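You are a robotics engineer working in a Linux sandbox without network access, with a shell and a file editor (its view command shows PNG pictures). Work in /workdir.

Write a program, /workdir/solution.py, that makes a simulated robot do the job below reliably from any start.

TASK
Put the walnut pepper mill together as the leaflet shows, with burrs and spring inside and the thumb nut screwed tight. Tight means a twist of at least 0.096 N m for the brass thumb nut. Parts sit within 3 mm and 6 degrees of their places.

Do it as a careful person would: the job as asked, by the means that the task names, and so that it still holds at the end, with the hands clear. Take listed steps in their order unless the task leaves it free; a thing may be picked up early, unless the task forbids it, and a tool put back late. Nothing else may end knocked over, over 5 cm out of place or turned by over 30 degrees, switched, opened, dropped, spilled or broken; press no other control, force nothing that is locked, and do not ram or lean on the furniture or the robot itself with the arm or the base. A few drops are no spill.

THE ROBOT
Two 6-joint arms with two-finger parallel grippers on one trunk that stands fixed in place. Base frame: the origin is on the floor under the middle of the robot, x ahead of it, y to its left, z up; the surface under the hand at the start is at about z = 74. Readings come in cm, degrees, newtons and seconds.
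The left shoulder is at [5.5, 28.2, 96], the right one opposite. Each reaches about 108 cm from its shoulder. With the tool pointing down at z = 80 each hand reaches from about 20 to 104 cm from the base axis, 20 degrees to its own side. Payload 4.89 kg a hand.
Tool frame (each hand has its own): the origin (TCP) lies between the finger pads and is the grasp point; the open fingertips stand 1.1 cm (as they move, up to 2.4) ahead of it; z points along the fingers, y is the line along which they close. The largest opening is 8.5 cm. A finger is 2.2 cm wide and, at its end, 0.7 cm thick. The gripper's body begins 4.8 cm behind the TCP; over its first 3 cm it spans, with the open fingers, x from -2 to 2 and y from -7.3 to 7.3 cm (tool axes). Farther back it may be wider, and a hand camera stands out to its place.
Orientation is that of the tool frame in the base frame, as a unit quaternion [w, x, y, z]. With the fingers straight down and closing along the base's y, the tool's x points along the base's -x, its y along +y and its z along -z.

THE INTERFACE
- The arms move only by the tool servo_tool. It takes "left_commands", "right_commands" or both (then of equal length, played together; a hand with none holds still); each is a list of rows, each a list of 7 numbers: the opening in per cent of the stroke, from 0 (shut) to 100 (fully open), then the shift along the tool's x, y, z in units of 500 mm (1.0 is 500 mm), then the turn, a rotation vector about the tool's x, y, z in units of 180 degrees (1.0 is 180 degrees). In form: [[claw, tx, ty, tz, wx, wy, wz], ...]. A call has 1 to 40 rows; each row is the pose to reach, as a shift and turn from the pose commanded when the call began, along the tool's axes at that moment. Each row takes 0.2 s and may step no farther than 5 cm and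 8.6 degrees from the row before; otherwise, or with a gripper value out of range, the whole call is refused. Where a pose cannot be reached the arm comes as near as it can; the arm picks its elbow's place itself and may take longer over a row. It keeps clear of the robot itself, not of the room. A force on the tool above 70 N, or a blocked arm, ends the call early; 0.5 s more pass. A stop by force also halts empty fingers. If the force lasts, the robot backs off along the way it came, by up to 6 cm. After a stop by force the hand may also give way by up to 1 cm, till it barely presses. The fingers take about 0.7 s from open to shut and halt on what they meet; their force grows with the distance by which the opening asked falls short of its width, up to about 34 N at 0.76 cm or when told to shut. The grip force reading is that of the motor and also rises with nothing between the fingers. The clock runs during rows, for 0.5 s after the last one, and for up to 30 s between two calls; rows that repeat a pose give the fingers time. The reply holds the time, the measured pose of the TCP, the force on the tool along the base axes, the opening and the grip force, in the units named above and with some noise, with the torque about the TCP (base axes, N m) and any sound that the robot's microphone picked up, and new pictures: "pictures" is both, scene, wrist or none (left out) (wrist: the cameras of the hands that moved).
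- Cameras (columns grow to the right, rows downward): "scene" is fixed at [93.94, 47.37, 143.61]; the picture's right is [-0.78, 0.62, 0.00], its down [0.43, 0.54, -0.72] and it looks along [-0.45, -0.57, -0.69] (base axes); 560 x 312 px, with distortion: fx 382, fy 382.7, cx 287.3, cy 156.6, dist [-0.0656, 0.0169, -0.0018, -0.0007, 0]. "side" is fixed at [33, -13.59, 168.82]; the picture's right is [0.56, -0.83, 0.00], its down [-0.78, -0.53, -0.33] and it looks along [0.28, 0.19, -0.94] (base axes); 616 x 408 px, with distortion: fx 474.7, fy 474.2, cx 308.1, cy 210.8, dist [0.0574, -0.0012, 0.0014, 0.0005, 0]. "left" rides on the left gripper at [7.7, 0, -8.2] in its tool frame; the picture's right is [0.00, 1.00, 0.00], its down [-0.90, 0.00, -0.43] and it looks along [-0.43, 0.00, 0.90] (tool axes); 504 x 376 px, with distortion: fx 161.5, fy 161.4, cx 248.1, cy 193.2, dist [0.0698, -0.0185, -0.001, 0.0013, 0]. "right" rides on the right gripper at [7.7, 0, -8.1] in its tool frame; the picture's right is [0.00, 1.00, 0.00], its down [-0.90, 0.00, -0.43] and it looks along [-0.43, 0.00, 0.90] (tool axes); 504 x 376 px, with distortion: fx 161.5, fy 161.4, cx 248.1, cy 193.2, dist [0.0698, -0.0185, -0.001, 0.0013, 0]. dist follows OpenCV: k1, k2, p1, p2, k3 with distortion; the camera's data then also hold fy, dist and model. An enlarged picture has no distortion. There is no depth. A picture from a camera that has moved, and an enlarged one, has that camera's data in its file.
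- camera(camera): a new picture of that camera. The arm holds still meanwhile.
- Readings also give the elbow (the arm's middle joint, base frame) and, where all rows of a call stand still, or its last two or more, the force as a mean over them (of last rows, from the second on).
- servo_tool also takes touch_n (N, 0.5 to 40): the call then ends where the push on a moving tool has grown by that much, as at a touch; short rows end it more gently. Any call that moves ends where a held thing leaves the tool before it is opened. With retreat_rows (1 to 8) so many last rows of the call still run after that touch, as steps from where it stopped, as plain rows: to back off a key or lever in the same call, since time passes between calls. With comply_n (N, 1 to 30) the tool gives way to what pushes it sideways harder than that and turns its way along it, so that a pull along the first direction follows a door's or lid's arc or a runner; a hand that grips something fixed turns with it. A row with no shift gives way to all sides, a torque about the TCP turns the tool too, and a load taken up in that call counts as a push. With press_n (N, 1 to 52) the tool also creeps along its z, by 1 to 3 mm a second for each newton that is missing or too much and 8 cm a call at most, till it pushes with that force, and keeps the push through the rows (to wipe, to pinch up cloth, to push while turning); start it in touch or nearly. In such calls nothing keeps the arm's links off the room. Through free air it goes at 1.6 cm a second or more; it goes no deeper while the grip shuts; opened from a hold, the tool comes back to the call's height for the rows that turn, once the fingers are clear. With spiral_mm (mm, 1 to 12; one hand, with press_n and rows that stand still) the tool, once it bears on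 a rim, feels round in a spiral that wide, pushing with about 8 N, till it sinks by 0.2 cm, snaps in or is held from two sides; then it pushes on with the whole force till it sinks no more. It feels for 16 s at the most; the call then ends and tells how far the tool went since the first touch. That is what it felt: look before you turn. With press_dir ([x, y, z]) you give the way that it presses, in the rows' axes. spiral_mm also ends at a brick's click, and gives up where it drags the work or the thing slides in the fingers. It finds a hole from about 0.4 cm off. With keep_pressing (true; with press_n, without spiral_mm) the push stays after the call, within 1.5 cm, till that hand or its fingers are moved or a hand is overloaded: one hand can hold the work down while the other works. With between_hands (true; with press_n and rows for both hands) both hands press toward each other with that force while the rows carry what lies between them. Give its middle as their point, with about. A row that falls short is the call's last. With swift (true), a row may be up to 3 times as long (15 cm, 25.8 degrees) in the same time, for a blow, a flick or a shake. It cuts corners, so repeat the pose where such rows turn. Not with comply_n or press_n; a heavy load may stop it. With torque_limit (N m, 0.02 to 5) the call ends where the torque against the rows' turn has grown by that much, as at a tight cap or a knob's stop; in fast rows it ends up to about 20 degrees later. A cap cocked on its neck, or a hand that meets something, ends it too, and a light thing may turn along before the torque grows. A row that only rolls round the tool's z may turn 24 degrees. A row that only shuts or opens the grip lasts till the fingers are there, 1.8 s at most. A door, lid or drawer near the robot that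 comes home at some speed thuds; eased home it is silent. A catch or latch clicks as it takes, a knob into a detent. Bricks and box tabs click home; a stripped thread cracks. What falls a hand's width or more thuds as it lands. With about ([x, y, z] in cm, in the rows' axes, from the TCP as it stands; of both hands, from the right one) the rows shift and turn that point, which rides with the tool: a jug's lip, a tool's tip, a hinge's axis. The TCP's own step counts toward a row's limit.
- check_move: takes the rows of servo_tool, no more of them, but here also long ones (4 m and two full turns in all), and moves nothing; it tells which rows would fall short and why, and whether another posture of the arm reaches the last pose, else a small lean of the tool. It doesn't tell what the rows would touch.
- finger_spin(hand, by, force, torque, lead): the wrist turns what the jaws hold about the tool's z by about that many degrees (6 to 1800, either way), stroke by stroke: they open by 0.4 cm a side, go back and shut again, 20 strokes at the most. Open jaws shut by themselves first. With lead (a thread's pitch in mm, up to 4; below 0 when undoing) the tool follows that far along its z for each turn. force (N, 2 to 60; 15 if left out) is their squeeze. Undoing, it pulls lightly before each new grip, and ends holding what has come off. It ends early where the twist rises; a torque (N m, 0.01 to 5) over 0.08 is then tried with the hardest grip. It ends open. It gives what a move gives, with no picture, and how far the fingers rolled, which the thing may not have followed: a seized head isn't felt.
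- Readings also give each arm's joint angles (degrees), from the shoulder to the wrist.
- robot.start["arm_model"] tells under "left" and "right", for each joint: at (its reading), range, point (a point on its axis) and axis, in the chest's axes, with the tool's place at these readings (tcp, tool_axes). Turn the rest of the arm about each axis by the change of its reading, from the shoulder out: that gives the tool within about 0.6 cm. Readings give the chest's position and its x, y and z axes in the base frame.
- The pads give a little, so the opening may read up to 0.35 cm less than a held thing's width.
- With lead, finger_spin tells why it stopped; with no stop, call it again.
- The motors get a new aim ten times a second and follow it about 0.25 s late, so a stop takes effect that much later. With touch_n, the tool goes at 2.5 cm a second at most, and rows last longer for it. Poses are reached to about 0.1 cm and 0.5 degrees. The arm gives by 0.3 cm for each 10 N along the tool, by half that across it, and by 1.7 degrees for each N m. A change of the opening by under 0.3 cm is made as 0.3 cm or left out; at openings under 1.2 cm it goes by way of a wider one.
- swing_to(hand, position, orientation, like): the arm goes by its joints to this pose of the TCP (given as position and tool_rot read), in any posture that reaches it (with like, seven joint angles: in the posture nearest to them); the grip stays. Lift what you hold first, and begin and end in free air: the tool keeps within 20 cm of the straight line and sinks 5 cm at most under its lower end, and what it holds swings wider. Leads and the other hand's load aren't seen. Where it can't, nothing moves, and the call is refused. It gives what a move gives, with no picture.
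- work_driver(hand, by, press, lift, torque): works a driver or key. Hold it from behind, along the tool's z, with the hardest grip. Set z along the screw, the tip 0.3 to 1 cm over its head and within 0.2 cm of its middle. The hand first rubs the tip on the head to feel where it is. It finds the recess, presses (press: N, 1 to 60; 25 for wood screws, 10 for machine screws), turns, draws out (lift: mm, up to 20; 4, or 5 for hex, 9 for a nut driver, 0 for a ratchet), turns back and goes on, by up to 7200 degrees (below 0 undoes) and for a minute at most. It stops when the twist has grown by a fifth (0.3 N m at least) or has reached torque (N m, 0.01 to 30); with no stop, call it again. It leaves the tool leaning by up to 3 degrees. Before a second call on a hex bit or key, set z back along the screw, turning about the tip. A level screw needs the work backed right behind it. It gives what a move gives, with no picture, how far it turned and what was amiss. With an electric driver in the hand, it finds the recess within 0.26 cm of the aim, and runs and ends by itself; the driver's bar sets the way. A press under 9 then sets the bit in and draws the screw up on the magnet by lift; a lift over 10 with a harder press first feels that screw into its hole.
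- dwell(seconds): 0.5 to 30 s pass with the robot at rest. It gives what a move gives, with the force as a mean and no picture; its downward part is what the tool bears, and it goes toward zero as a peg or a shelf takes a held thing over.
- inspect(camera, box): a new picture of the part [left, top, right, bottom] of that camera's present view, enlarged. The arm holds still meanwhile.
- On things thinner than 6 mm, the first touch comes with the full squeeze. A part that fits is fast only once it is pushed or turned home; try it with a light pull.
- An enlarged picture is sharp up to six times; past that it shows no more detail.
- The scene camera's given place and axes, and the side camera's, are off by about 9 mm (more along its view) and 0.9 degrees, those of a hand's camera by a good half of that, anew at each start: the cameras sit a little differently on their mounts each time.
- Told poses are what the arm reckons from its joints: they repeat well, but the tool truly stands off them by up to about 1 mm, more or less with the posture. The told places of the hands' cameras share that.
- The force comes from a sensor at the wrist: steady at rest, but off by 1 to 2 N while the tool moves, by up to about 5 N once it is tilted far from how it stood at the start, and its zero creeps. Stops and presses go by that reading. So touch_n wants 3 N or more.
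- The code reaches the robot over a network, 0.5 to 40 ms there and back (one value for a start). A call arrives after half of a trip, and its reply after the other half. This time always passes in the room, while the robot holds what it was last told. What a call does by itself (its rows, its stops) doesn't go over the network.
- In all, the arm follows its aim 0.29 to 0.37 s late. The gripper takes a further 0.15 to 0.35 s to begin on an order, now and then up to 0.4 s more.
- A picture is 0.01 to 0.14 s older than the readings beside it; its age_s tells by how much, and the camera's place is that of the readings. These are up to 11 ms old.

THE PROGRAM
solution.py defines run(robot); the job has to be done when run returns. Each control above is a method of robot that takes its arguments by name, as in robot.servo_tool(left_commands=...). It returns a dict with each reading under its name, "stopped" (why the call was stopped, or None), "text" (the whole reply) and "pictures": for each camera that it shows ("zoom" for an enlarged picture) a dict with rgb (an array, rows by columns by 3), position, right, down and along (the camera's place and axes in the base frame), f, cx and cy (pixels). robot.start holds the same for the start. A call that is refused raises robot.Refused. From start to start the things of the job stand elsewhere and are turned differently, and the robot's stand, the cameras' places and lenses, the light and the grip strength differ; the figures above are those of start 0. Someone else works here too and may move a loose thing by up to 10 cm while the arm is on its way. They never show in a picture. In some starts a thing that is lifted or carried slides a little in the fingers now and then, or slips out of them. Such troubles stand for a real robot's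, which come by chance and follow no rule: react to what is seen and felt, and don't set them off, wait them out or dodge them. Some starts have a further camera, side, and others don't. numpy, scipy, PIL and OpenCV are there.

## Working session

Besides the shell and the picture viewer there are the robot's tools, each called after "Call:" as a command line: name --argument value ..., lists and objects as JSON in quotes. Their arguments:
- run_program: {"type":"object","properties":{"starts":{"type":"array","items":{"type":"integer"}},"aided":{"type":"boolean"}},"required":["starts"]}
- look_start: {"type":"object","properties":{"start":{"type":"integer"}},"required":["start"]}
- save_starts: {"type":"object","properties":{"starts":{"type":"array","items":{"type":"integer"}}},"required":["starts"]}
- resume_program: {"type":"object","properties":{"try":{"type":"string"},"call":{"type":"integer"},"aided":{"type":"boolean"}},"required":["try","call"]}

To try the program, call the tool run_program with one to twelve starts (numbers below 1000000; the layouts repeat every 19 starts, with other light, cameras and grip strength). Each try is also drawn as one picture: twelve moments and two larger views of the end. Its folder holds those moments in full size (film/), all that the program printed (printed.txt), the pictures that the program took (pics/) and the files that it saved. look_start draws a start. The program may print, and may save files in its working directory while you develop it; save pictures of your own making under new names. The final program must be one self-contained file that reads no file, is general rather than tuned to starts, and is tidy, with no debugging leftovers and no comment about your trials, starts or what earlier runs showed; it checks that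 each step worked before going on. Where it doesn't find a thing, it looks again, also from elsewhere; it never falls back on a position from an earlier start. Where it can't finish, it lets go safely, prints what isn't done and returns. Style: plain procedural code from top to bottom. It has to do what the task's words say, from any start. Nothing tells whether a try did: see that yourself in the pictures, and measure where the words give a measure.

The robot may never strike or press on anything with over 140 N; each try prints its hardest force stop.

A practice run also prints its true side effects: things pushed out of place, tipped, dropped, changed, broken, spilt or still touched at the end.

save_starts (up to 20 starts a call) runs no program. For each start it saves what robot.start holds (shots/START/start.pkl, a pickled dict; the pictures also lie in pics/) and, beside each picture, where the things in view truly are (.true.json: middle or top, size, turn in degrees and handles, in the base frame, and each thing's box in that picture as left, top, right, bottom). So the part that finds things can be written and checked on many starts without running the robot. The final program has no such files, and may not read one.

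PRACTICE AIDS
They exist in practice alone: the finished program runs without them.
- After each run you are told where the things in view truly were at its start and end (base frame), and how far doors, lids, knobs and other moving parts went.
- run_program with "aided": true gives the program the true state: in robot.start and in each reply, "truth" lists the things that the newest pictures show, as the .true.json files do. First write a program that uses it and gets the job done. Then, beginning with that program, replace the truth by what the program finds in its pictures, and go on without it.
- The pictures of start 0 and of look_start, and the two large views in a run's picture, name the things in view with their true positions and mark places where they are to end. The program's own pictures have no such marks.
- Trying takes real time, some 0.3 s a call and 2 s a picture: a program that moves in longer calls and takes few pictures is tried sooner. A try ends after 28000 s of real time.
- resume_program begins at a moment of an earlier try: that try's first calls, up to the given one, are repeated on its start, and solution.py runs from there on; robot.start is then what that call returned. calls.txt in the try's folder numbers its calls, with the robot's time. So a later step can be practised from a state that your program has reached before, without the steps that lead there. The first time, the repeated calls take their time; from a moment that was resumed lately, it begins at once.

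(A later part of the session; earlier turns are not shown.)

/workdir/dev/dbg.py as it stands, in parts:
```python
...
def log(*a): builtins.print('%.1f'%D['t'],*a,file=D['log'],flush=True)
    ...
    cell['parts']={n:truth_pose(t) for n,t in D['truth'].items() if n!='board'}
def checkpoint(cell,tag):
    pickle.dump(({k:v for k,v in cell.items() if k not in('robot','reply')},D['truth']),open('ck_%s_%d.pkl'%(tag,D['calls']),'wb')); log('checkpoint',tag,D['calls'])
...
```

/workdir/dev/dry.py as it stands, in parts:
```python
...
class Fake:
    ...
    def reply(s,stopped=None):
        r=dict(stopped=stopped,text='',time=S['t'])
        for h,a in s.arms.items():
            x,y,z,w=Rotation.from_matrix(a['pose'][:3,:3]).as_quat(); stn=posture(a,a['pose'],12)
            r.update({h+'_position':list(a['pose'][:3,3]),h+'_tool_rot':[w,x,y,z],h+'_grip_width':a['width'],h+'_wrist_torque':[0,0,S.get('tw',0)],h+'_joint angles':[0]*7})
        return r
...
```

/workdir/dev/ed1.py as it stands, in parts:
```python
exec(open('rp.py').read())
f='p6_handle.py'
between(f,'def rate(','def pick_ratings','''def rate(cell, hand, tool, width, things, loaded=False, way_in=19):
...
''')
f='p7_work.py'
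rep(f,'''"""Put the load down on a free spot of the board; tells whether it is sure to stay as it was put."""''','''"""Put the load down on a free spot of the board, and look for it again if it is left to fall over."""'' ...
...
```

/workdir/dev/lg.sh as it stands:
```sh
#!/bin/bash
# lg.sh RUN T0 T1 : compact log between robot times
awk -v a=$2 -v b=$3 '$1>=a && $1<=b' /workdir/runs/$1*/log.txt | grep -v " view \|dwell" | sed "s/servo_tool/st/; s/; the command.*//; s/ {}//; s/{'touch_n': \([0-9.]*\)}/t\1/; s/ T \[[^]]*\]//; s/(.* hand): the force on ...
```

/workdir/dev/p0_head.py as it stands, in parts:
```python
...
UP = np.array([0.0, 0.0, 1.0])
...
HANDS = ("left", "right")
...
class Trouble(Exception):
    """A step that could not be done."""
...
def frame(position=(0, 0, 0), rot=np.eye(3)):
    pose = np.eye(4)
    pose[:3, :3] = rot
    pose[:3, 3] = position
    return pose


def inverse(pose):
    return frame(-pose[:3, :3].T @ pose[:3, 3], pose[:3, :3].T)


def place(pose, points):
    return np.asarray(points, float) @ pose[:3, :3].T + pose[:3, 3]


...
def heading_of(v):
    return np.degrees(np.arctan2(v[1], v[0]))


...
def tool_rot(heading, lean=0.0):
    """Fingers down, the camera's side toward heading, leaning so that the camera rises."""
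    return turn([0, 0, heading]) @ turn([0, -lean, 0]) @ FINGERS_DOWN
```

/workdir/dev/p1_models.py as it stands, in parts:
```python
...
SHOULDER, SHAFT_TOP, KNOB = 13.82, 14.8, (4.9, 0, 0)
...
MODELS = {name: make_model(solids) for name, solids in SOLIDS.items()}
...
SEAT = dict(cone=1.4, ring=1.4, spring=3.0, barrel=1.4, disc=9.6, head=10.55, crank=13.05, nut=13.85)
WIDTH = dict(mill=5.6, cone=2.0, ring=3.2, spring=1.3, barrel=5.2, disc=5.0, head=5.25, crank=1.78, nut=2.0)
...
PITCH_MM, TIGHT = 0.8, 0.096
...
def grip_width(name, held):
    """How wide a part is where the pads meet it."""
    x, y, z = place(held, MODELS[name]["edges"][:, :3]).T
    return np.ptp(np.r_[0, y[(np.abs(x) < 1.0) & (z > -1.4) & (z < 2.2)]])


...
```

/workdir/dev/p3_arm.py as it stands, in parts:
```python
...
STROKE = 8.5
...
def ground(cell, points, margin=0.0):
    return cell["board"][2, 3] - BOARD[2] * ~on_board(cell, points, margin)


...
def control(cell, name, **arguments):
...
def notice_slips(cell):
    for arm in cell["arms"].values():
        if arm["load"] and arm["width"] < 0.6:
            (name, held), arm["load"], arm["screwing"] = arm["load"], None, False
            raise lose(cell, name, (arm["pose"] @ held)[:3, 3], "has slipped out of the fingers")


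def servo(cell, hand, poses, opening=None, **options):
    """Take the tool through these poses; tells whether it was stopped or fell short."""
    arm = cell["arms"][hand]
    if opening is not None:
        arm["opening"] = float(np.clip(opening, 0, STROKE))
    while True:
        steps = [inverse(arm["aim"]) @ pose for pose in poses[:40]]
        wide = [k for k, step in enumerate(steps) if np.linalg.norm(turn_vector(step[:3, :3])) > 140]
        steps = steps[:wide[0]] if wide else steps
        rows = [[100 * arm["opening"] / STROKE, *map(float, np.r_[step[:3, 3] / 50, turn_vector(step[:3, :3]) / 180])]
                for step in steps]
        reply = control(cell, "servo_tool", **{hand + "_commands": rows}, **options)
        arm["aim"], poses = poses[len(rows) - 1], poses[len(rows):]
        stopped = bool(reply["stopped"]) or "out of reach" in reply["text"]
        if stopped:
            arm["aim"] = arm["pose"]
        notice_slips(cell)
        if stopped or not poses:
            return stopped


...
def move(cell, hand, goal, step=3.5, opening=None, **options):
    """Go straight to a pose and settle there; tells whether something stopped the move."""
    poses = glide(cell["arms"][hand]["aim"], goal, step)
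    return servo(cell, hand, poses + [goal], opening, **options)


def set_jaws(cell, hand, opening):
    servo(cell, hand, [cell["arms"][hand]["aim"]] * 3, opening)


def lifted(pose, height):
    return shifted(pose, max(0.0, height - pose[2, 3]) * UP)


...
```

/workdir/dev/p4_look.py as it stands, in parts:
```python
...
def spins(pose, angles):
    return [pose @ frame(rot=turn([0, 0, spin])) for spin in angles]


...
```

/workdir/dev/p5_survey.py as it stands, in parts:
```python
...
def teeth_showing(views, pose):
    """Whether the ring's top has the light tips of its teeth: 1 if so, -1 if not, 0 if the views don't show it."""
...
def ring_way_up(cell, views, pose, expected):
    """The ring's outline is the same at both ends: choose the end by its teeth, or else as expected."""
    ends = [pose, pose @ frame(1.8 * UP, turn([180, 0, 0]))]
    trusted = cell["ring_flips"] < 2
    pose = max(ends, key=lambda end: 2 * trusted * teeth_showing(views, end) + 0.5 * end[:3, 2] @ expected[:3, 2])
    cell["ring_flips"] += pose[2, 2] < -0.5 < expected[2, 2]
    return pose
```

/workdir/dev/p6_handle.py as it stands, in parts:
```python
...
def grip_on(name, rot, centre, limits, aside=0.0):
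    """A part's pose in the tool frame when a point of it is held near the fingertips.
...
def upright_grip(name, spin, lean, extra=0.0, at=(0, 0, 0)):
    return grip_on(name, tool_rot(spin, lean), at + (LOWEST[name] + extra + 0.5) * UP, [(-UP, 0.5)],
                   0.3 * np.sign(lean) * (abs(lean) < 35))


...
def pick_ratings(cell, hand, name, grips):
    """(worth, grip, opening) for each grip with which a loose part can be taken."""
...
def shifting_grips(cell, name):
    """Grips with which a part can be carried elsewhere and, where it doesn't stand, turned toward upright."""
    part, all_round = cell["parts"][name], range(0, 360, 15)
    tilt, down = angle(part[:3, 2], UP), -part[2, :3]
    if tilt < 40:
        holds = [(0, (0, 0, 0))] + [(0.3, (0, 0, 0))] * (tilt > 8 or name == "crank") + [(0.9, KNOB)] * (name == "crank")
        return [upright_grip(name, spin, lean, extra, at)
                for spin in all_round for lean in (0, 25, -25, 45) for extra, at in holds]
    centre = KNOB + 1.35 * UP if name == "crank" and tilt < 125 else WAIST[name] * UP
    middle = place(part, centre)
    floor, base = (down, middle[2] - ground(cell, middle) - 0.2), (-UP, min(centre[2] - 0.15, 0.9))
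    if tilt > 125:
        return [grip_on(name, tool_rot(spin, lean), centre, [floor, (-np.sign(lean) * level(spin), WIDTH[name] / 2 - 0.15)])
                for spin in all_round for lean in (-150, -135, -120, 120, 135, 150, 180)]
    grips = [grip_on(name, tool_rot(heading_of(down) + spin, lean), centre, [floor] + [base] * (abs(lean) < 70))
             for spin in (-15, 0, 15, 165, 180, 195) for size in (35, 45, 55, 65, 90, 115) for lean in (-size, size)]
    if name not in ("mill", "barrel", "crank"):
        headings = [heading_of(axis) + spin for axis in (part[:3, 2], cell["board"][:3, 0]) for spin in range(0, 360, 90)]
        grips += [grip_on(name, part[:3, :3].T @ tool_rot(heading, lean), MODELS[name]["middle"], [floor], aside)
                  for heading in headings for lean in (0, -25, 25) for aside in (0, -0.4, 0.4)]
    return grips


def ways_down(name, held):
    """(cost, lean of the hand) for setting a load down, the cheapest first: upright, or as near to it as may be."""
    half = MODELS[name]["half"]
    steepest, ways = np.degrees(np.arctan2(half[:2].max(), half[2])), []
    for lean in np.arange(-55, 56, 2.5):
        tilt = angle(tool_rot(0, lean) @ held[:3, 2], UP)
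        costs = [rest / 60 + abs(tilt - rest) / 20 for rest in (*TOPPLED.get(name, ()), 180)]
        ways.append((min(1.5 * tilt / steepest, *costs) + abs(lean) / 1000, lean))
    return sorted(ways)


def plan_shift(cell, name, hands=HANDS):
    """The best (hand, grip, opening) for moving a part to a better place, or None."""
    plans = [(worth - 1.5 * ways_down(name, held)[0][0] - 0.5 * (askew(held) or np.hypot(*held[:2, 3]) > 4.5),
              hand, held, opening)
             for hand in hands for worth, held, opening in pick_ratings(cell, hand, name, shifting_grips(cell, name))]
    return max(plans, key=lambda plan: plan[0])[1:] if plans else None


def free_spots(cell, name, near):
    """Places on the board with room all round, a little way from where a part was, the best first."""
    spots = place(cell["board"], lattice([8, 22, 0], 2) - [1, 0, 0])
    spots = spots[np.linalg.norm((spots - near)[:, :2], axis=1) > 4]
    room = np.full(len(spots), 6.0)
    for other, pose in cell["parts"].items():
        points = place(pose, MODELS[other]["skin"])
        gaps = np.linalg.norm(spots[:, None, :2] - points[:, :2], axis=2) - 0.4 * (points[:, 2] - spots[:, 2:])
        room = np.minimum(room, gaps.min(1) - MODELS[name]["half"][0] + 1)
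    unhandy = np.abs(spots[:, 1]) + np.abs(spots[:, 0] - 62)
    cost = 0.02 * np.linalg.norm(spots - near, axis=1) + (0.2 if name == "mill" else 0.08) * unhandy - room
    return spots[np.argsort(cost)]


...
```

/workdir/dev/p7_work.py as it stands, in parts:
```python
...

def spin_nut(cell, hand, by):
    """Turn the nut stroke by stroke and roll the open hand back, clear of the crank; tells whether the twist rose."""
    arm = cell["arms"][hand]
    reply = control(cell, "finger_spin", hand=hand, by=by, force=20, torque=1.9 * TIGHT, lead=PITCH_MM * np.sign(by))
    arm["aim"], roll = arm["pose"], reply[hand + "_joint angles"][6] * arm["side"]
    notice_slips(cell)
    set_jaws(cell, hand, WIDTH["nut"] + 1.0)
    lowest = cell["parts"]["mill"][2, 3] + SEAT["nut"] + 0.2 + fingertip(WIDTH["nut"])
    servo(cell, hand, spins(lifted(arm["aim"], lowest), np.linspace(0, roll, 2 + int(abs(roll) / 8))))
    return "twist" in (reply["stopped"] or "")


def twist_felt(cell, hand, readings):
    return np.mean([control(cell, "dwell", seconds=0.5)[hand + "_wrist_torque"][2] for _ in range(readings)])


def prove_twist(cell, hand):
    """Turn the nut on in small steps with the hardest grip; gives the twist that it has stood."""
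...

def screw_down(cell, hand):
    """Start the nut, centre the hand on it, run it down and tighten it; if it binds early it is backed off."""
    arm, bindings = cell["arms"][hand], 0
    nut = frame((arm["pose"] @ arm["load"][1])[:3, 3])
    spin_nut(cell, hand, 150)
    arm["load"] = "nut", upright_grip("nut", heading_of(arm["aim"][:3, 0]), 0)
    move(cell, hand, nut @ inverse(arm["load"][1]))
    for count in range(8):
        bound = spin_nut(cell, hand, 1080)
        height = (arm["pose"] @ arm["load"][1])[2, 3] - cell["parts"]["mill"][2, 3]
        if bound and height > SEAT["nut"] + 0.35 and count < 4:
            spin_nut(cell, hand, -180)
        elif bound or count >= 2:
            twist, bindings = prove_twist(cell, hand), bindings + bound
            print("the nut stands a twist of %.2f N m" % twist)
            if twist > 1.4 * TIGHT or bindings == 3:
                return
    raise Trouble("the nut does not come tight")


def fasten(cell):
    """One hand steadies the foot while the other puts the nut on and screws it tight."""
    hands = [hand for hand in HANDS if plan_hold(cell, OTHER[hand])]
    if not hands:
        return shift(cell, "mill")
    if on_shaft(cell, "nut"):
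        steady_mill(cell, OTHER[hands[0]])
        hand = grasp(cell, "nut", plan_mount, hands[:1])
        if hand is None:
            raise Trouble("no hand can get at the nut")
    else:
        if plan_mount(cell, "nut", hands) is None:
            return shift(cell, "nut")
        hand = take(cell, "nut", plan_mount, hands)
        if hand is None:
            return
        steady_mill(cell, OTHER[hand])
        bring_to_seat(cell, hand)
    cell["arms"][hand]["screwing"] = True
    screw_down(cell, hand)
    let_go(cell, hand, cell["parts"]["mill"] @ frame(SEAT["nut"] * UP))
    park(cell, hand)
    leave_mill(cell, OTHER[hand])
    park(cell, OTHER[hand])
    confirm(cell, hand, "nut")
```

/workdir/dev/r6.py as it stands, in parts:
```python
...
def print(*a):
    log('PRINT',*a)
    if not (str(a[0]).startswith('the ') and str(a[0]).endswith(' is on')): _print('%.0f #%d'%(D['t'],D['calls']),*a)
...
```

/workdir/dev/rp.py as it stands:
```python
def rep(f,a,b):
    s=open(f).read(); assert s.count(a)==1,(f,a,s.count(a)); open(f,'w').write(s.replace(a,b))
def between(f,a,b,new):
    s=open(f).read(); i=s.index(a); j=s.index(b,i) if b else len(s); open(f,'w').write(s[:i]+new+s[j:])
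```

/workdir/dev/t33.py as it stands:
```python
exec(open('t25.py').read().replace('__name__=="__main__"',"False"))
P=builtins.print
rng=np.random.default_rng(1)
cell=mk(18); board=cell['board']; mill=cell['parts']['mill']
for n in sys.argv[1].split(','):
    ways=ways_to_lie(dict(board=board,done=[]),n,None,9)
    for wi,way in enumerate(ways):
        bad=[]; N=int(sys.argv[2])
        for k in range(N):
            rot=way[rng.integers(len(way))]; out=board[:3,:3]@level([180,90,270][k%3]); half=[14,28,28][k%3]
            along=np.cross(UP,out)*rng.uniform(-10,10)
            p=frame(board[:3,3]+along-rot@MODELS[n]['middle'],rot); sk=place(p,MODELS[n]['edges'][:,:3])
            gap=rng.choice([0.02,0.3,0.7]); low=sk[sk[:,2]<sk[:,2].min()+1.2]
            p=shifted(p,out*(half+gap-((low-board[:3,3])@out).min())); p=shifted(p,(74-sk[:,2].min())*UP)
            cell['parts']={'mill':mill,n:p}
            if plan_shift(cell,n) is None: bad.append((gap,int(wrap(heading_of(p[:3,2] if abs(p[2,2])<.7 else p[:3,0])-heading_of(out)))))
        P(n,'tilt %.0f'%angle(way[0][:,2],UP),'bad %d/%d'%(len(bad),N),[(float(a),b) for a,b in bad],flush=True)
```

```bash
cd /workdir/dev; cat > ed2.py <<'E'
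exec(open('rp.py').read())
f='p6_handle.py'
between(f,'''    grips = [grip_on(name, tool_rot(heading_of(down) + spin''','def ways_down','''    return [grip_on(name, tool_rot(heading_of(down) + spin, lean), centre, [floor] + [base] * (abs(lean) < 70))
            for spin in (-15, 0, 15, 165, 180, 195) for size in (35, 45, 55, 65, 90, 115) for lean in (-size, size)]


def makeshift_grips(cell, name):
    """Grips from above that only serve to take a part out of a tight place."""
    part, grips = cell["parts"][name], []
    axes = [part[:3, 2 if abs(part[2, 2]) < 0.7 else 0], cell["board"][:3, 0]]
    for centre in (0.4 * UP, KNOB + 1.1 * UP, np.divide(KNOB, 2)) if name == "crank" else (MODELS[name]["middle"],):
        middle = place(part, centre)
        floor = -part[2, :3], middle[2] - ground(cell, middle) - 0.2
        grips += [grip_on(name, part[:3, :3].T @ tool_rot(heading_of(axis) + spin, lean), centre, [floor], aside)
                  for axis in axes for spin in range(0, 360, 90) for lean in (0, -25, 25) for aside in (0, -0.5, 0.5)]
    return [held for held in grips if 0.75 < grip_width(name, held) < STROKE - 1.6]


''')
between(f,'def plan_shift','def free_spots','''def plan_shift(cell, name, hands=HANDS):
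    """The best (hand, grip, opening) for moving a part to a better place, or None."""
    for grips in (shifting_grips, makeshift_grips):
        plans = [(worth - 1.5 * ways_down(name, held)[0][0] - 0.1 * np.hypot(*held[:2, 3]), hand, held, opening)
                 for hand in hands for worth, held, opening in pick_ratings(cell, hand, name, grips(cell, name))]
        if plans:
            return max(plans, key=lambda plan: plan[0])[1:]
    return None


''')
rep('p3_arm.py','''        if stopped:
            arm["aim"] = arm["pose"]
''','''        if stopped:
            arm["aim"] = arm["pose"]
            if "left the tool" in reply["text"]:
                control(cell, "dwell", seconds=1)
''')
E
python ed2.py; grep -n "0.5 \* (askew" old1/*.py p6_handle.py | head -3; export OMP_NUM_THREADS=1; (python t33.py crank 18 > d1.txt 2>&1 &); timeout 500 python t33.py cone,ring 18 > d2.txt 2>&1; sleep 45; cat d1.txt d2.txt
```

```text
crank tilt 0 bad 0/18 []
crank tilt 90 bad 0/18 []
crank tilt 90 bad 0/18 []
crank tilt 163 bad 0/18 []
cone tilt 0 bad 0/18 []
cone tilt 92 bad 0/18 []
cone tilt 180 bad 0/18 []
ring tilt 0 bad 0/18 []
ring tilt 90 bad 0/18 []
ring tilt 180 bad 0/18 []
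```

```bash
cd /workdir/dev; for r in 12 39 41 42 44; do echo "== $r"; grep "checkpoint\|PRINT\|== thread\|== prove\|finger_spin" /workdir/runs/024_start$r/log.txt | sed "s/{'hand.*8)}//; s/ F \[.*j7 [-0-9.]*//; s/| strokes.*//" | cut -c1-110 | tr '\n' ';' | sed 's/checkpoint/ck/g; s/== thread/th/g; s/PRINT//g; s/finger_spin/fs/g; s/the twist at the wrist rose to the torque asked for/TW/g; s/fingers rolled//g' ; echo; done; python - <<'E'
import re,glob
for run in ('12','39','41','42','44'):
    ser=[];cur=[]
    for l in open(f'../runs/024_start{run}/log.txt'):
        if ' dwell ' in l: cur.append(float(re.search(r' T \[[^,]*, [^,]*, ([^\]]*)\]',l).group(1)))
        elif cur: ser.append(sum(cur)/len(cur)); cur=[]
        if 'prove_twist' in l: print(run,' '.join('%.2f'%x for x in ser)); ser=[]
E
```

```text
== 12
50.2 ck cone 28;137.6 th ['right'] -> True;146.8  the cone is on;146.8 ck ring 60;243.1 ck ring 93;321.8 ck ring 111;348.3 ck ring 118;406.1 ck ring 135;425.7 ck ring 141;489.8 ck ring 160;551.7 ck ring 178;582.0  the ring has slipped out of the fingers;633.2 ck ring 210;683.1  the ring has slipped out of the fingers;734.9 ck ring 243;805.9 th ['right'] -> True;815.3  the ring is on;815.3 ck spring 271;863.7 th ['right'] -> True;872.6  the spring is on;872.6 ck barrel 301;920.9 th ['left'] -> True;929.5  the barrel is on;929.5 ck disc 331;978.0 th ['right'] -> True;986.5  the disc is on;986.5 ck head 361;1029.0 th ['right'] -> True;1037.8  the head is on;1037.8 ck crank 390;1097.8 th ['right'] -> True;1105.7  the crank is on;1105.7 ck nut 418;1168.5 th ['right'] -> True;1185.4 #445 fs right 0  [57.38 -8.54 92.26]  : 150.0 ;1253.6 #449 fs right 0  [57.38 -8.55 91.77]  : 1050.0 ;1331.8 #453 fs right 0  [57.46 -8.5  91.68] TW finge;1454.4 == prove_twist ['right']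 -> 0.14333333333333334;1454.4  the nut stands a twist of 0.14 N m;1477.9  the nut is on;1483.3  the mill is put together;
== 39
48.7 ck cone 28;130.7 th ['left'] -> True;139.6  the cone is on;139.6 ck ring 58;186.4 th ['left'] -> True;195.2  the ring is on;195.2 ck spring 86;241.9 th ['left'] -> True;250.8  the spring is on;250.8 ck barrel 114;293.6 th ['left'] -> True;301.9  the barrel is on;301.9 ck disc 143;316.2  the disc is not where it should be;377.0 ck disc 171;433.0  the left hand was stopped on its way;435.0  the disc has slipped out of the fingers;478.3 ck disc 204;549.2 th ['left'] -> True;557.1  the disc is on;557.1 ck head 233;601.6 th ['left'] -> True;609.7  the head is on;609.7 ck crank 262;632.4 ck crank 267;689.9 ck crank 286;717.5  the crank has slipped out of the fingers;778.7 ck crank 318;861.6 th ['left'] -> True;869.7  the crank is on;869.7 ck nut 351;941.7 th ['right'] -> True;964.6 #380 fs right 0  [70.63 15.9  92.21]  : 150.0 ;1032.3 #384 fs right 0  [70.66 15.89 91.95]  : 1050.0 ;1108.1 #388 fs right 0  [70.6  15.85 91.78] TW finge;1156.0 == prove_twist ['right'] -> 0.21000000000000002;1156.0  the nut stands a twist of 0.21 N m;1184.1  the nut is on;1190.5  the mill is put together;
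== 41
52.2 ck cone 28;133.4 th ['right'] -> True;143.0  the cone is on;143.0 ck ring 57;197.4 th ['right'] -> True;207.4  the ring is on;207.4 ck spring 89;257.4 th ['right'] -> True;267.0  the spring is on;267.0 ck barrel 118;318.4 th ['left'] -> True;327.2  the barrel is on;327.2 ck disc 147;376.4 th ['right'] -> True;384.8  the disc is on;384.8 ck head 176;428.7 th ['right'] -> True;437.3  the head is on;437.3 ck crank 205;507.7 th ['right'] -> True;516.0  the crank is on;516.0 ck nut 237;580.8 th ['right'] -> True;589.4 #263 fs right 0  [ 61.62 -18.67  92.19]  : 150.0 ;663.3 #268 fs right 0  [ 61.6  -18.66  92.14]  : 1050.0 ;742.4 #272 fs right 0  [ 61.61 -18.63  92.09] TW fin;861.6 == prove_twist ['right'] -> 0.20333333333333334;861.6  the nut stands a twist of 0.20 N m;885.8  the nut is on;891.2  the mill is put together;
== 42
49.9 ck cone 28;132.8 th ['left'] -> True;142.1  the cone is on;142.1 ck ring 58;190.6 th ['left'] -> True;199.9  the ring is on;199.9 ck spring 87;254.4 th ['right'] -> True;263.4  the spring is on;263.4 ck barrel 117;309.5 th ['left'] -> True;318.0  the barrel is on;318.0 ck disc 146;359.3 th ['left'] -> True;367.6  the disc is on;367.6 ck head 174;415.3 th ['right'] -> True;423.8  the head is on;423.8 ck crank 204;505.6 th ['right'] -> True;513.9  the crank is on;513.9 ck nut 240;587.3 th ['left'] -> True;595.7 #271 fs left 0  [61.38  1.4  92.31]  : 150.0 ;669.1 #276 fs left 0  [61.31  1.42 91.74]  : 1050.0 ;747.7 #280 fs left 0  [61.43  1.28 91.49] TW fingers;784.1 == prove_twist ['left'] -> 0.2633333333333333;784.1  the nut stands a twist of 0.26 N m;809.6  the nut is on;816.0  the mill is put together;
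== 44
50.3 ck cone 28;137.2 th ['left'] -> True;146.6  the cone is on;146.6 ck ring 59;162.5  the ring is not where it should be;222.6 ck ring 87;301.5 th ['left'] -> True;311.1  the ring is on;311.1 ck spring 116;373.3 th ['right'] -> True;382.7  the spring is on;382.7 ck barrel 148;432.9 th ['left'] -> True;442.1  the barrel is on;442.1 ck disc 178;485.8 th ['left'] -> True;494.1  the disc is on;494.1 ck head 206;543.7 th ['left'] -> True;552.8  the head is on;552.8 ck crank 239;629.0 th ['left'] -> True;637.0  the crank is on;637.0 ck nut 272;703.5 th ['left'] -> True;711.9 #299 fs left 0  [62.17 18.93 92.17]  : 150.0 ;785.9 #304 fs left 0  [62.   18.97 92.26]  : 1050.0 ;866.1 #308 fs left 0  [62.06 19.   92.18] TW fingers;894.0 #311 fs left 0  [62.07 19.01 92.25]  : -180.0 ;922.1 #314 fs left 0  [62.05 19.02 92.24] TW fingers;950.4 #317 fs left 0  [62.09 18.99 92.3 ]  : -180.0 ;978.1 #320 fs left 0  [62.06 18.96 92.27] TW fingers;1005.3 #323 fs left 0  [62.01 18.99 92.35]  : -180.0 ;1033.3 #326 fs left 0  [62.02 18.97 92.28] TW finger;1087.0 == prove_twist ['left'] -> 0.2316666666666667;1087.0  the nut stands a twist of 0.23 N m;1111.6  the nut is on;1118.0  the mill is put together;
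12 0.03 0.02 0.04 0.03 0.03 0.03 0.04 0.01 0.03 0.02 0.09 0.09 0.11 0.13 0.17 0.16 0.17 0.15 0.17 0.13 0.13 0.12 0.13 0.12 0.09 0.09 0.05 0.08
39 -0.02 -0.00 0.02 -0.01 0.01 0.01 0.02 0.11 0.15 0.19
41 -0.02 0.09 0.09 0.13 0.10 0.09 0.08 0.07 0.06 0.01 0.06 0.04 0.04 0.01 0.05 0.05 0.10 0.10 0.08 0.13 0.08 0.15 0.14 0.10 0.09 0.19
42 0.00 0.06 0.07 0.10 0.12 0.18 0.27
44 0.01 0.06 0.08 0.06 0.03 0.06 0.08 0.14 0.15 0.14 0.25
```

```bash
cd /workdir/dev; ./lg.sh 024_start12 146 600 200 | grep -v "#[0-9]* st " | cut -c1-170; python - <<'E'
import pickle,glob
for f in sorted(glob.glob('/workdir/runs/024_start12/ck_ring_*.pkl'),key=lambda s:int(s.split('_')[-1][:-4])):
    c,t=pickle.load(open(f,'rb')); print(f.split('/')[-1],t['ring'],c['parts']['ring'][:3,2].round(2) if 'ring' in c['parts'] else None)
E
```

```text
146.8    fit [] [25, 26] 0.60 [57.53 -8.48 75.15] z [ 0. -0.  1.] yaw 179.8
146.8    fit [] [25, 26] 0.60 [57.53 -8.48 75.15] z [0. 0. 1.] yaw -179.7
146.8    fit [] [25, 26] 0.62 [57.52 -8.49 75.08] z [ 0. -0.  1.] yaw 179.5
146.8 == find_on_shaft ['right', 'cone'] -> 0.03241313533029322
146.8 PRINT the cone is on
146.8 checkpoint ring 60
146.8 == stands_well [] -> True
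156.3    rest ring [27] 0.75 [43.81 -3.25 75.59] z [ 1.   -0.03  0.  ] yaw 60.6
156.3 teeth 0
156.3 teeth 0
165.0    rest ring [27, 28] 0.69 [43.83 -3.24 75.51] z [ 1.   -0.03 -0.  ] yaw 94.4
165.0 teeth 0
165.0 teeth -1.0
172.8    fit ['ring'] [29] 0.67 [ 0.4  -0.01  1.77] z [-0.91 -0.   -0.42] yaw 177.9
172.8    fit ['ring'] [29] 0.68 [ 0.4  -0.01  1.77] z [-0.91 -0.   -0.42] yaw 162.6
207.0 guesses mill 41 [57.5 -8.5 82.6] t0; mill 13 [46.5 -9.  76.9] t100; ring 21 [66.2  2.6 76.1] t180; spring 5 [71.3 -3.8 76.3] t0; spring 3 [66.2  3.  75.8] t89; spri
243.1 guesses mill 44 [57.5 -8.6 82.6] t0; ring 3 [58.7 -4.5 76.8] t89; spring 3 [58.7 -8.2 75.8] t88; spring 3 [71.2 -2.9 75.8] t89; spring 2 [59.6 -5.4 75.8] t90; sprin
243.1 == shift ['ring'] -> None
243.1 checkpoint ring 93
243.1 == stands_well [] -> True
280.7    rest ring [42] 0.77 [66.24  2.63 76.9 ] z [-0.    0.01 -1.  ] yaw -0.1
280.7 teeth 0
280.7 teeth 0
289.9    rest ring [42, 43] 0.78 [66.24  2.61 76.89] z [-0.    0.01 -1.  ] yaw -0.2
289.9 teeth 0
289.9 teeth -1.0
297.1    fit ['ring'] [44] 0.83 [0.1  0.   1.11] z [-0.71 -0.    0.71] yaw -112.0
297.1    fit ['ring'] [44] 0.84 [0.1  0.   1.11] z [-0.71 -0.    0.71] yaw -106.7
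321.8 == shift ['ring'] -> None
321.8 checkpoint ring 111
321.8 == stands_well [] -> True
339.4    rest ring [45] 0.66 [62.01  2.26 76.76] z [-0.16  0.99  0.  ] yaw 9.4
339.4 teeth 0
339.4 teeth 0
348.3    rest ring [45, 46] 0.71 [62.01  2.24 76.71] z [-0.17  0.99 -0.  ] yaw 9.9
348.3 teeth -1.0
348.3 teeth 0
348.3 == shift ['ring'] -> None
348.3 checkpoint ring 118
348.3 == stands_well [] -> True
364.8    rest ring [47] 0.76 [61.68  4.03 76.77] z [ 0.17 -0.99  0.  ] yaw 10.0
364.8 teeth 0
364.8 teeth 0
373.7    rest ring [47, 48] 0.77 [61.69  4.04 76.67] z [ 0.17 -0.99 -0.  ] yaw 9.9
373.7 teeth 0
373.7 teeth 0
380.9    fit ['ring'] [49] 0.77 [1.19 0.01 2.21] z [-0.82  0.01 -0.57] yaw 71.6
380.9    fit ['ring'] [49] 0.77 [1.19 0.01 2.21] z [-0.82  0.01 -0.57] yaw 71.5
406.1 == shift ['ring'] -> None
406.1 checkpoint ring 135
406.1 == stands_well [] -> True
417.5    rest ring [50] 0.73 [57.87  3.28 76.95] z [ 0. -0. -1.] yaw -0.0
417.5 teeth 0
417.5 teeth 0
425.7    rest ring [50, 51] 0.64 [57.92  3.28 76.96] z [-0.01  0.   -1.  ] yaw 0.1
425.7 teeth 0
425.7 teeth -1.0
425.7 checkpoint ring 141
425.7 == stands_well [] -> True
449.1    rest ring [52] 0.81 [57.89  3.21 76.95] z [-0. -0. -1.] yaw -0.8
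449.1 teeth 0
449.1 teeth 0
457.9    rest ring [52, 53] 0.78 [57.85  3.2  77.01] z [-0. -0. -1.] yaw -1.1
457.9 teeth 0
457.9 teeth -1.0
465.3    fit ['ring'] [54] 0.73 [-0.2   0.    1.21] z [ 0.7  -0.    0.71] yaw -141.0
465.3    fit ['ring'] [54] 0.73 [-0.21  0.    1.21] z [ 0.7  -0.    0.71] yaw -140.9
489.8 == shift ['ring'] -> None
489.8 checkpoint ring 160
489.8 == stands_well [] -> True
510.0    rest ring [55] 0.70 [66.34  3.98 76.77] z [-0.5  -0.87  0.01] yaw -30.6
510.0 teeth 0
510.0 teeth 0
519.1    rest ring [55, 56] 0.73 [66.33  3.96 76.65] z [-0.5  -0.87  0.  ] yaw -30.1
519.1 teeth 0
519.1 teeth 0
526.2    fit ['ring'] [57] 0.73 [ 1.27 -0.    1.83] z [-0.91  0.   -0.42] yaw 126.8
526.2    fit ['ring'] [57] 0.74 [ 1.28 -0.    1.83] z [-0.91  0.   -0.42] yaw 135.4
551.7 == shift ['ring'] -> None
551.7 checkpoint ring 178
551.7 == stands_well [] -> True
565.2    rest ring [58] 0.73 [ 61.75 -20.72  75.2 ] z [-0. -0.  1.] yaw -0.1
565.2 teeth 0
565.2 teeth 0
573.9    rest ring [58, 59] 0.73 [ 61.76 -20.7   75.18] z [ 0. -0.  1.] yaw 0.0
573.9 teeth 1.0
573.9 teeth 0
582.0 PRINT the ring has slipped out of the fingers
589.7    fit [] [60, 61] 0.28 [57.67 -8.61 75.28] z [0.03 0.01 1.  ] yaw 178.9
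589.7    fit [] [60, 61] 0.28 [57.45 -8.41 75.2 ] z [0.03 0.06 1.  ] yaw 177.6
589.7    fit [] [60, 61] 0.63 [57.53 -8.48 75.1 ] z [-0.  0.  1.] yaw 179.9
589.7 == find_on_shaft ['right', 'ring'] -> None
597.1 guesses mill 44 [57.5 -8.6 82.6] t0; mill 10 [47.  -9.1 76.9] t101; mill 41 [57.6 -8.5 82.6] t0; spring 5 [71.3 -3.8 76.3] t0; spring 2 [58.4 -8.6 75.8] t89; spring
ck_ring_60.pkl {'name': 'grey ring burr', 'centre': [44.7, -3.3, 75.5], 'size': [3.2, 3.2, 1.8], 'yaw': 88.0, 'tilt': 90, 'foot_top_z': [73.6, 77.5]} [ 1.   -0.03 -0.01]
ck_ring_93.pkl {'name': 'grey ring burr', 'centre': [66.3, 2.6, 76.1], 'size': [3.2, 3.2, 1.8], 'yaw': -75.0, 'tilt': 180, 'foot_top_z': [75.2, 77.0]} [-0.   -0.01 -1.  ]
ck_ring_111.pkl {'name': 'grey ring burr', 'centre': [61.9, 3.2, 76.7], 'size': [3.2, 3.2, 1.8], 'yaw': 10.0, 'tilt': 90, 'foot_top_z': [74.5, 79.0]} [-0.17  0.99 -0.  ]
ck_ring_118.pkl {'name': 'grey ring burr', 'centre': [61.9, 3.2, 76.7], 'size': [3.2, 3.2, 1.8], 'yaw': 10.0, 'tilt': 90, 'foot_top_z': [74.5, 79.0]} [ 0.17 -0.99  0.  ]
ck_ring_135.pkl {'name': 'grey ring burr', 'centre': [57.9, 3.2, 76.1], 'size': [3.2, 3.2, 1.8], 'yaw': 44.0, 'tilt': 180, 'foot_top_z': [75.2, 77.0]} [0.   0.01 1.  ]
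ck_ring_141.pkl {'name': 'grey ring burr', 'centre': [57.9, 3.2, 76.1], 'size': [3.2, 3.2, 1.8], 'yaw': 44.0, 'tilt': 180, 'foot_top_z': [75.2, 77.0]} [-0.01  0.   -1.  ]
ck_ring_160.pkl {'name': 'grey ring burr', 'centre': [66.0, 3.2, 76.7], 'size': [3.2, 3.2, 1.8], 'yaw': 150.0, 'tilt': 90, 'foot_top_z': [74.8, 78.7]} [-0.5  -0.87 -0.  ]
ck_ring_178.pkl {'name': 'grey ring burr', 'centre': [61.8, -20.8, 76.1], 'size': [3.2, 3.2, 1.8], 'yaw': -15.0, 'tilt': 0, 'foot_top_z': [75.2, 77.0]} [0.17 0.   0.99]
ck_ring_210.pkl {'name': 'grey ring burr', 'centre': [61.8, -20.8, 76.1], 'size': [3.2, 3.2, 1.8], 'yaw': -15.0, 'tilt': 0, 'foot_top_z': [75.2, 77.0]} [0. 0. 1.]
ck_ring_243.pkl {'name': 'grey ring burr', 'centre': [62.0, -21.9, 76.1], 'size': [3.2, 3.2, 1.8], 'yaw': -19.0, 'tilt': 0, 'foot_top_z': [75.2, 77.0]} [0. 0. 1.]
```

```bash
cd /workdir/dev; cat sf.py | head -30; python sf.py 024_start12 300 4 27 28 45 46 47 48 55 56
```

```text
from dv import *
run=glob.glob(f'../runs/{sys.argv[1]}*')[0]
showfits(run,[int(a) for a in sys.argv[4:]],int(sys.argv[2]),int(sys.argv[3]))
```

View /workdir/pics/s.png

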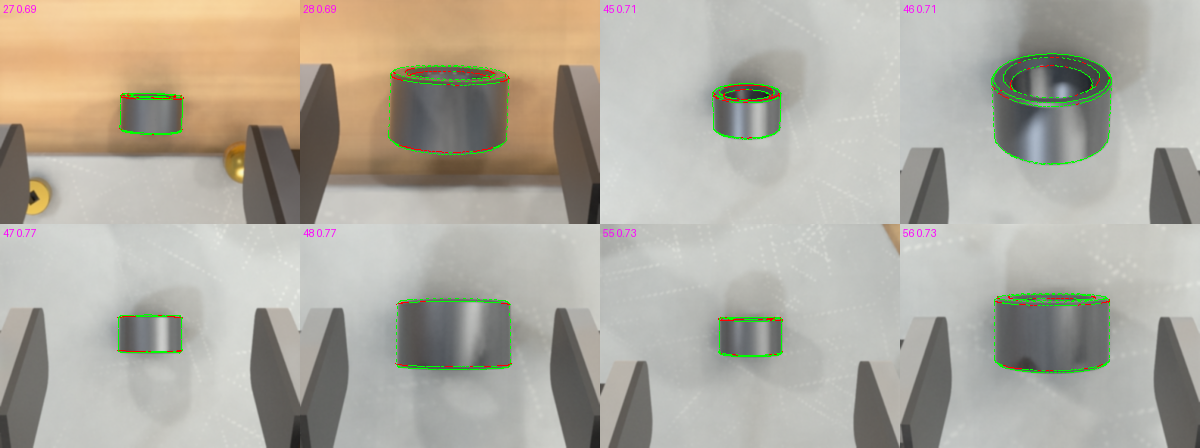

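```bash
cd /workdir/dev; cat > ed3.py <<'E'
exec(open('rp.py').read())
rep('p5_survey.py','''    trusted = cell["ring_flips"] < 2
    pose = max(ends, key=lambda end: 2 * trusted * teeth_showing(views, end) + 0.5 * end[:3, 2] @ expected[:3, 2])
''','''    least = -1 if cell["ring_flips"] < 4 and abs(pose[2, 2]) > 0.7 else 0
    pose = max(ends, key=lambda end: 2 * max(teeth_showing(views, end), least) + 0.5 * end[:3, 2] @ expected[:3, 2])
''')
f='p7_work.py'
between(f,'def spin_nut(','def twist_felt(','''def spin_nut(cell, hand, by, seat):
    """Turn the nut stroke by stroke, then roll the open hand back and centre it; tells whether the twist rose."""
    arm = cell["arms"][hand]
    reply = control(cell, "finger_spin", hand=hand, by=by, force=20, torque=1.9 * TIGHT, lead=PITCH_MM * np.sign(by))
    arm["aim"], roll = arm["pose"], reply[hand + "_joint angles"][6] * arm["side"]
    notice_slips(cell)
    set_jaws(cell, hand, WIDTH["nut"] + 1.0)
    servo(cell, hand, spins(lifted(arm["aim"], arm["aim"][2, 3] + 0.2), np.linspace(0, roll, 2 + int(abs(roll) / 8))))
    arm["load"] = "nut", upright_grip("nut", heading_of(arm["aim"][:3, 0]), 0, 0.1)
    move(cell, hand, seat @ inverse(arm["load"][1]))
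    return "twist" in (reply["stopped"] or "")


''')
between(f,'def screw_down(','def fasten(','''def screw_down(cell, hand):
    """Run the nut down its thread and tighten it; a nut that binds early is backed off and started again."""
    arm, bindings = cell["arms"][hand], 0
    nut, seat = (arm["pose"] @ arm["load"][1])[:3, 3], place(cell["parts"]["mill"], SEAT["nut"] * UP)
    to_go, seat = nut[2] - seat[2], frame(seat + (nut - seat) * [0.5, 0.5, 0])
    for count, by in enumerate([150] + [600] * 11):
        bound = spin_nut(cell, hand, by, seat)
        to_go -= 0 if bound else by / 360 * PITCH_MM / 10
        if bound and to_go > 0.4 and count < 5:
            spin_nut(cell, hand, -180, seat)
        elif bound or to_go < -0.25:
            twist, bindings = prove_twist(cell, hand), bindings + bound
            print("the nut stands a twist of %.2f N m" % twist)
            if twist > 1.4 * TIGHT or bindings == 3:
                return
    raise Trouble("the nut does not come tight")


''')
E
python ed3.py; ./lg.sh 024_start39 300 320 200 | cut -c1-170;  ./lg.sh 024_start39 609 720 200 | grep -v "#[0-9]* st " | cut -c1-170; python - <<'E'
import pickle,glob
for r,n in (('39','disc'),('44','ring'),('39','crank')):
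  for f in sorted(glob.glob(f'/workdir/runs/024_start{r}/ck_{n}_*.pkl'),key=lambda s:int(s.split('_')[-1][:-4])):
    c,t=pickle.load(open(f,'rb')); print(f.split('/')[-1],t[n]['centre'],t[n]['tilt'],t[n]['yaw'])
E
grep "lower \['.*', 13.95" /workdir/runs/024*/log.txt | cut -c14-
```

```text
300.4 #140 st left 3 [75.44 21.15 94.37] F [0.3, -0.5, 0.2] w 1.43 j7 0.9  
301.9 #142 st left 4 [74.41  8.98 94.32] F [-0.1, 0.0, -0.5] w 1.43 j7 10.6  
301.9    fit [] [49, 50] 0.70 [70.73 15.89 75.11] z [ 0. -0.  1.] yaw 85.4
301.9    fit [] [49, 50] 0.70 [70.73 15.89 75.11] z [ 0. -0.  1.] yaw 85.4
301.9    fit [] [49, 50] 0.20 [70.79 15.84 75.13] z [-0.  0.  1.] yaw 84.6
301.9 == find_on_shaft ['left', 'barrel'] -> 0.01219603979044459
301.9 PRINT the barrel is on
301.9 checkpoint disc 143
301.9 == stands_well [] -> True
308.1 #144 st left 3 [69.25  2.3  94.41] F [0.3, -0.1, -0.6] w 6.69 j7 7.0  
308.1    rest disc [51] 0.54 [69.34  2.4  75.18] z [0.01 0.   1.  ] yaw 0.2
310.1 #146 st left 1 [69.3   2.43 94.4 ] F [0.0, 0.0, -0.1] w 6.69 j7 6.9  
316.2 #147 st left 15 t10 [69.35  2.37 81.18] F [0.3, 0.1, 0.0] w 6.69 j7 6.9  
316.2    rest disc [51, 52] 0.29 [69.33  2.4  75.2 ] z [ 0.02 -0.    1.  ] yaw 0.7
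316.2 PRINT the disc is not where it should be
319.2 #149 st left 10 [69.31  2.42 94.36] F [0.5, -0.1, -0.4] w 6.69 j7 6.9  
609.7    fit [] [98, 99] 0.49 [71.2  15.66 75.18] z [-0.02  0.02  1.  ] yaw 85.0
609.7    fit [] [98, 99] 0.49 [71.09 15.72 75.17] z [-0.02  0.02  1.  ] yaw 84.4
609.7    fit [] [98, 99] 0.33 [70.87 15.95 75.07] z [-0.   -0.01  1.  ] yaw 84.3
609.7 == find_on_shaft ['left', 'head'] -> 0.133192023957033
609.7 PRINT the head is on
609.7 checkpoint crank 262
609.7 == stands_well [] -> True
621.8    rest crank [100] 0.67 [52.9   9.24 75.2 ] z [-0.  0.  1.] yaw -32.6
632.4    rest crank [100, 101] 0.53 [52.89  9.25 76.48] z [ 0.24  0.02 -0.97] yaw -34.7
632.4 checkpoint crank 267
632.4 == stands_well [] -> True
644.7    rest crank [102] 0.74 [53.02  9.28 75.21] z [-0. -0.  1.] yaw -32.6
659.1    rest crank [102, 103] 0.69 [53.03  9.28 75.22] z [ 0. -0.  1.] yaw -32.7
667.1    fit ['crank'] [104] 0.64 [-0.1  -0.    2.67] z [ 0.01  0.   -1.  ] yaw -164.5
667.1    fit ['crank'] [104] 0.65 [-0.14 -0.    2.73] z [ 0.02 -0.   -1.  ] yaw -164.4
689.9 == shift ['crank'] -> None
689.9 checkpoint crank 286
689.9 == stands_well [] -> True
699.1    rest crank [105] 0.73 [61.22  2.8  75.2 ] z [-0.    0.01  1.  ] yaw -75.6
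709.5    rest crank [105, 106] 0.69 [61.24  2.82 75.2 ] z [-0.    0.01  1.  ] yaw -75.7
717.5 PRINT the crank has slipped out of the fingers
ck_disc_143.pkl [69.3, 2.4, 75.7] 0 -41.0
ck_disc_171.pkl [64.1, 10.2, 75.7] 0 -40.0
ck_disc_204.pkl [64.0, 9.5, 75.7] 0 -42.0
ck_ring_59.pkl [52.4, 7.5, 76.1] 0 154.0
ck_ring_87.pkl [57.2, 5.5, 76.1] 0 149.0
ck_crank_262.pkl [55.0, 8.0, 76.3] 0 -33.0
ck_crank_267.pkl [55.0, 8.0, 76.3] 0 -33.0
ck_crank_286.pkl [61.8, 0.5, 76.3] 0 -76.0
ck_crank_318.pkl [61.9, 0.6, 76.3] 0 -74.0
/024_start12/log.txt:1168.5 == lower ['right', 13.95, 0.1] -> 14.249604292350114
/024_start39/log.txt:941.7 == lower ['right', 13.95, 0.1] -> 14.209538511847256
/024_start41/log.txt:580.8 == lower ['right', 13.95, 0.1] -> 14.374223559458144
/024_start42/log.txt:587.3 == lower ['left', 13.95, 0.1] -> 14.111849309523478
/024_start44/log.txt:703.5 == lower ['left', 13.95, 0.1] -> 14.484387388218721
```

```bash
cd /workdir/dev; cat dv.py; python sf.py 024_start39 400 3 100 101 102 103 98 99
```

```text
import os,sys,pickle,glob,time
import numpy as np
np.set_printoptions(precision=3, suppress=True, linewidth=160)
for _f in sorted(glob.glob('/workdir/dev/p[0-9]_*.py')): exec(compile(open(_f).read(),_f,'exec'))
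from PIL import Image, ImageDraw
def L(f): return pickle.load(open(f,'rb'))
CAL0={'right':np.array([0.235,0.55,0.236,0.049,-0.192,-0.327]),'left':np.array([-0.594,0.104,0.82,-0.369,0.243,-0.157])}
def told(z):
    u,s,v=np.linalg.svd(np.array([z['right'],z['down'],z['along']]).T); return frame(z['position'],u@v)
def V(z,cal=CAL0,blocks=()):
    c=cal[z['cam']]
    return make_view(z['rgb'],told(z)@frame(c[:3],turn(c[3:])),z['f'],z['cx'],z['cy'],blocks)
def draw(view,items,s=1.0,text='',crop=None,gamma=0.7):
    im=np.uint8(255*(np.clip(view['image'],0,255)/255)**gamma)
    o=np.zeros(2)
    if crop is not None:
        c,half=crop; u,d=project(view,c); h=half*view['f']/d; o=u-h; s=s/(2*h)
        im=cv2.warpAffine(im,np.array([[s,0,-o[0]*s+s/2-.5],[0,s,-o[1]*s+s/2-.5]]),(int(round(2*h*s)),)*2,flags=cv2.INTER_CUBIC)
    elif s!=1: im=cv2.resize(im,None,fx=s,fy=s,interpolation=cv2.INTER_CUBIC)
    m=Image.fromarray(im); d=ImageDraw.Draw(m)
    for model,pose in items:
        P,u,n,l=outline(model,pose,view)
        if len(P)<3: continue
        g,w=nearest_edges(view,u,n,1.5)
        for a,b,ww in zip((u-o+.5)*s-.5,n,w):
            t=b[::-1]*[1,-1]*1.2
            d.line([tuple(a-t),tuple(a+t)],fill=(0,255,0) if ww>.4 else (255,0,0))
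    d.text((3,3),text,fill=(255,0,255))
    return m
def grid(ims,cols,out='/workdir/pics/s.png'):
    w=max(m.width for m in ims);h=max(m.height for m in ims)
    W=Image.new('RGB',(w*cols,h*((len(ims)+cols-1)//cols)))
    for i,m in enumerate(ims): W.paste(m,((i%cols)*w,(i//cols)*h))
    W.save(out)
NAMES={'mill foot':'foot','white cone burr':'cone','grey ring burr':'ring','steel spring':'spring','walnut barrel':'barrel','brass bearing disc':'disc','walnut mill head':'head','brass crank':'crank','brass thumb nut':'nut'}
def truth_pose(t):
    p=np.array(t['centre'],float); p[2]=t['foot_top_z'][0]
    if t['name']=='brass crank': p-=2.4*level(t['yaw'])
    return frame(p,turn([0,0,t['yaw']]))
def rect(view,pose,xr,yr,s=150,step=.2,plane='xy',z=0,gamma=.7):
    xs=np.arange(xr[0],xr[1],1/s); ys=np.arange(yr[1],yr[0],-1/s)
    X,Y=np.meshgrid(xs,ys); P=np.dstack([X,Y,0*X+z] if plane=='xy' else [X,0*X+z,Y])
    u=np.float32(project(view,place(pose,P))[0])
    im=cv2.remap(view.get('rgb',view['image']),u,None,cv2.INTER_CUBIC)
    m=Image.fromarray(np.uint8(255*(np.clip(im,0,255)/255.)**gamma)).convert('RGBA'); ov=Image.new('RGBA',m.size,(0,0,0,0)); d=ImageDraw.Draw(ov)
    for x in np.arange(np.ceil(xr[0]/step)*step,xr[1],step):
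        d.line([((x-xr[0])*s,0),((x-xr[0])*s,m.height)],fill=(0,255,255,60)); d.text(((x-xr[0])*s+2,2),'%g'%round(x,2),fill=(255,0,255,255))
    for y in np.arange(np.ceil(yr[0]/step)*step,yr[1],step):
        d.line([(0,(yr[1]-y)*s),(m.width,(yr[1]-y)*s)],fill=(0,255,255,60)); d.text((2,(yr[1]-y)*s+1),'%g'%round(y,2),fill=(255,0,255,255))
    return Image.alpha_composite(m,ov).convert('RGB')
def RV(run,i):
    z=L(f'{run}/v{i:03d}.pkl'); v=make_view(cv2.imdecode(z['jpg'],1),z['pose'],z['f'],*z['c'],z['blocks']); v['z']=z; v['id']=i; return v
def fit_items(run):
    for nm,vs,pose,q in L(run+'/fits.pkl'):
        M=MODELS[nm] if isinstance(nm,str) else None
        yield nm,M,vs,pose,q
def fixc(solids):
    return [tuple(s and (dict(s,section=CIRCLE) if len(s['section'][0])==48 else s) for s in p) for p in solids]
def showfits(run,ids,s=378,cols=4):
    ims=[]; seen={}
    for nm,vs,pose,q in L(run+'/fits.pkl'):
        for i,vp in vs:
            if i in ids: seen[i]=(nm,vp,pose,q)
    for i in ids:
        v=RV(run,i)
        if i not in seen: ims.append(draw(v,[],s=s/504,text=str(i))); continue
        nm,vp,pose,q=seen[i]; M=MODELS[nm] if isinstance(nm,str) else make_model(fixc(nm))
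        v=seen_from(v,v['pose']@inverse(vp))
        ims.append(draw(v,[(M,pose)],s=s/504,text='%d %.2f'%(i,q)))
    grid(ims,cols)
def MOS(f):
    z=L(f); v=make_view(cv2.imdecode(z['jpg'],1),z['pose'],z['f'],*z['c'],z['blocks']); n=len(v['image'])
    b=z['board'].copy(); b[2,3]+=0.25*('/016_' in f); eye=v['pose'][:3,3]
    v['covered']=np.unpackbits(z['covered'])[:n*n].reshape(n,n)>0
    v['floor_points']=eye+(eye[2]-b[2,3])*ray(v,np.dstack(np.meshgrid(np.arange(n),np.arange(n))))
    cell=dict(board=b,parts={},done=[],arms=z['arms'])
    return tidy_overview(cell,v,v['covered']),cell,z['truth']
```

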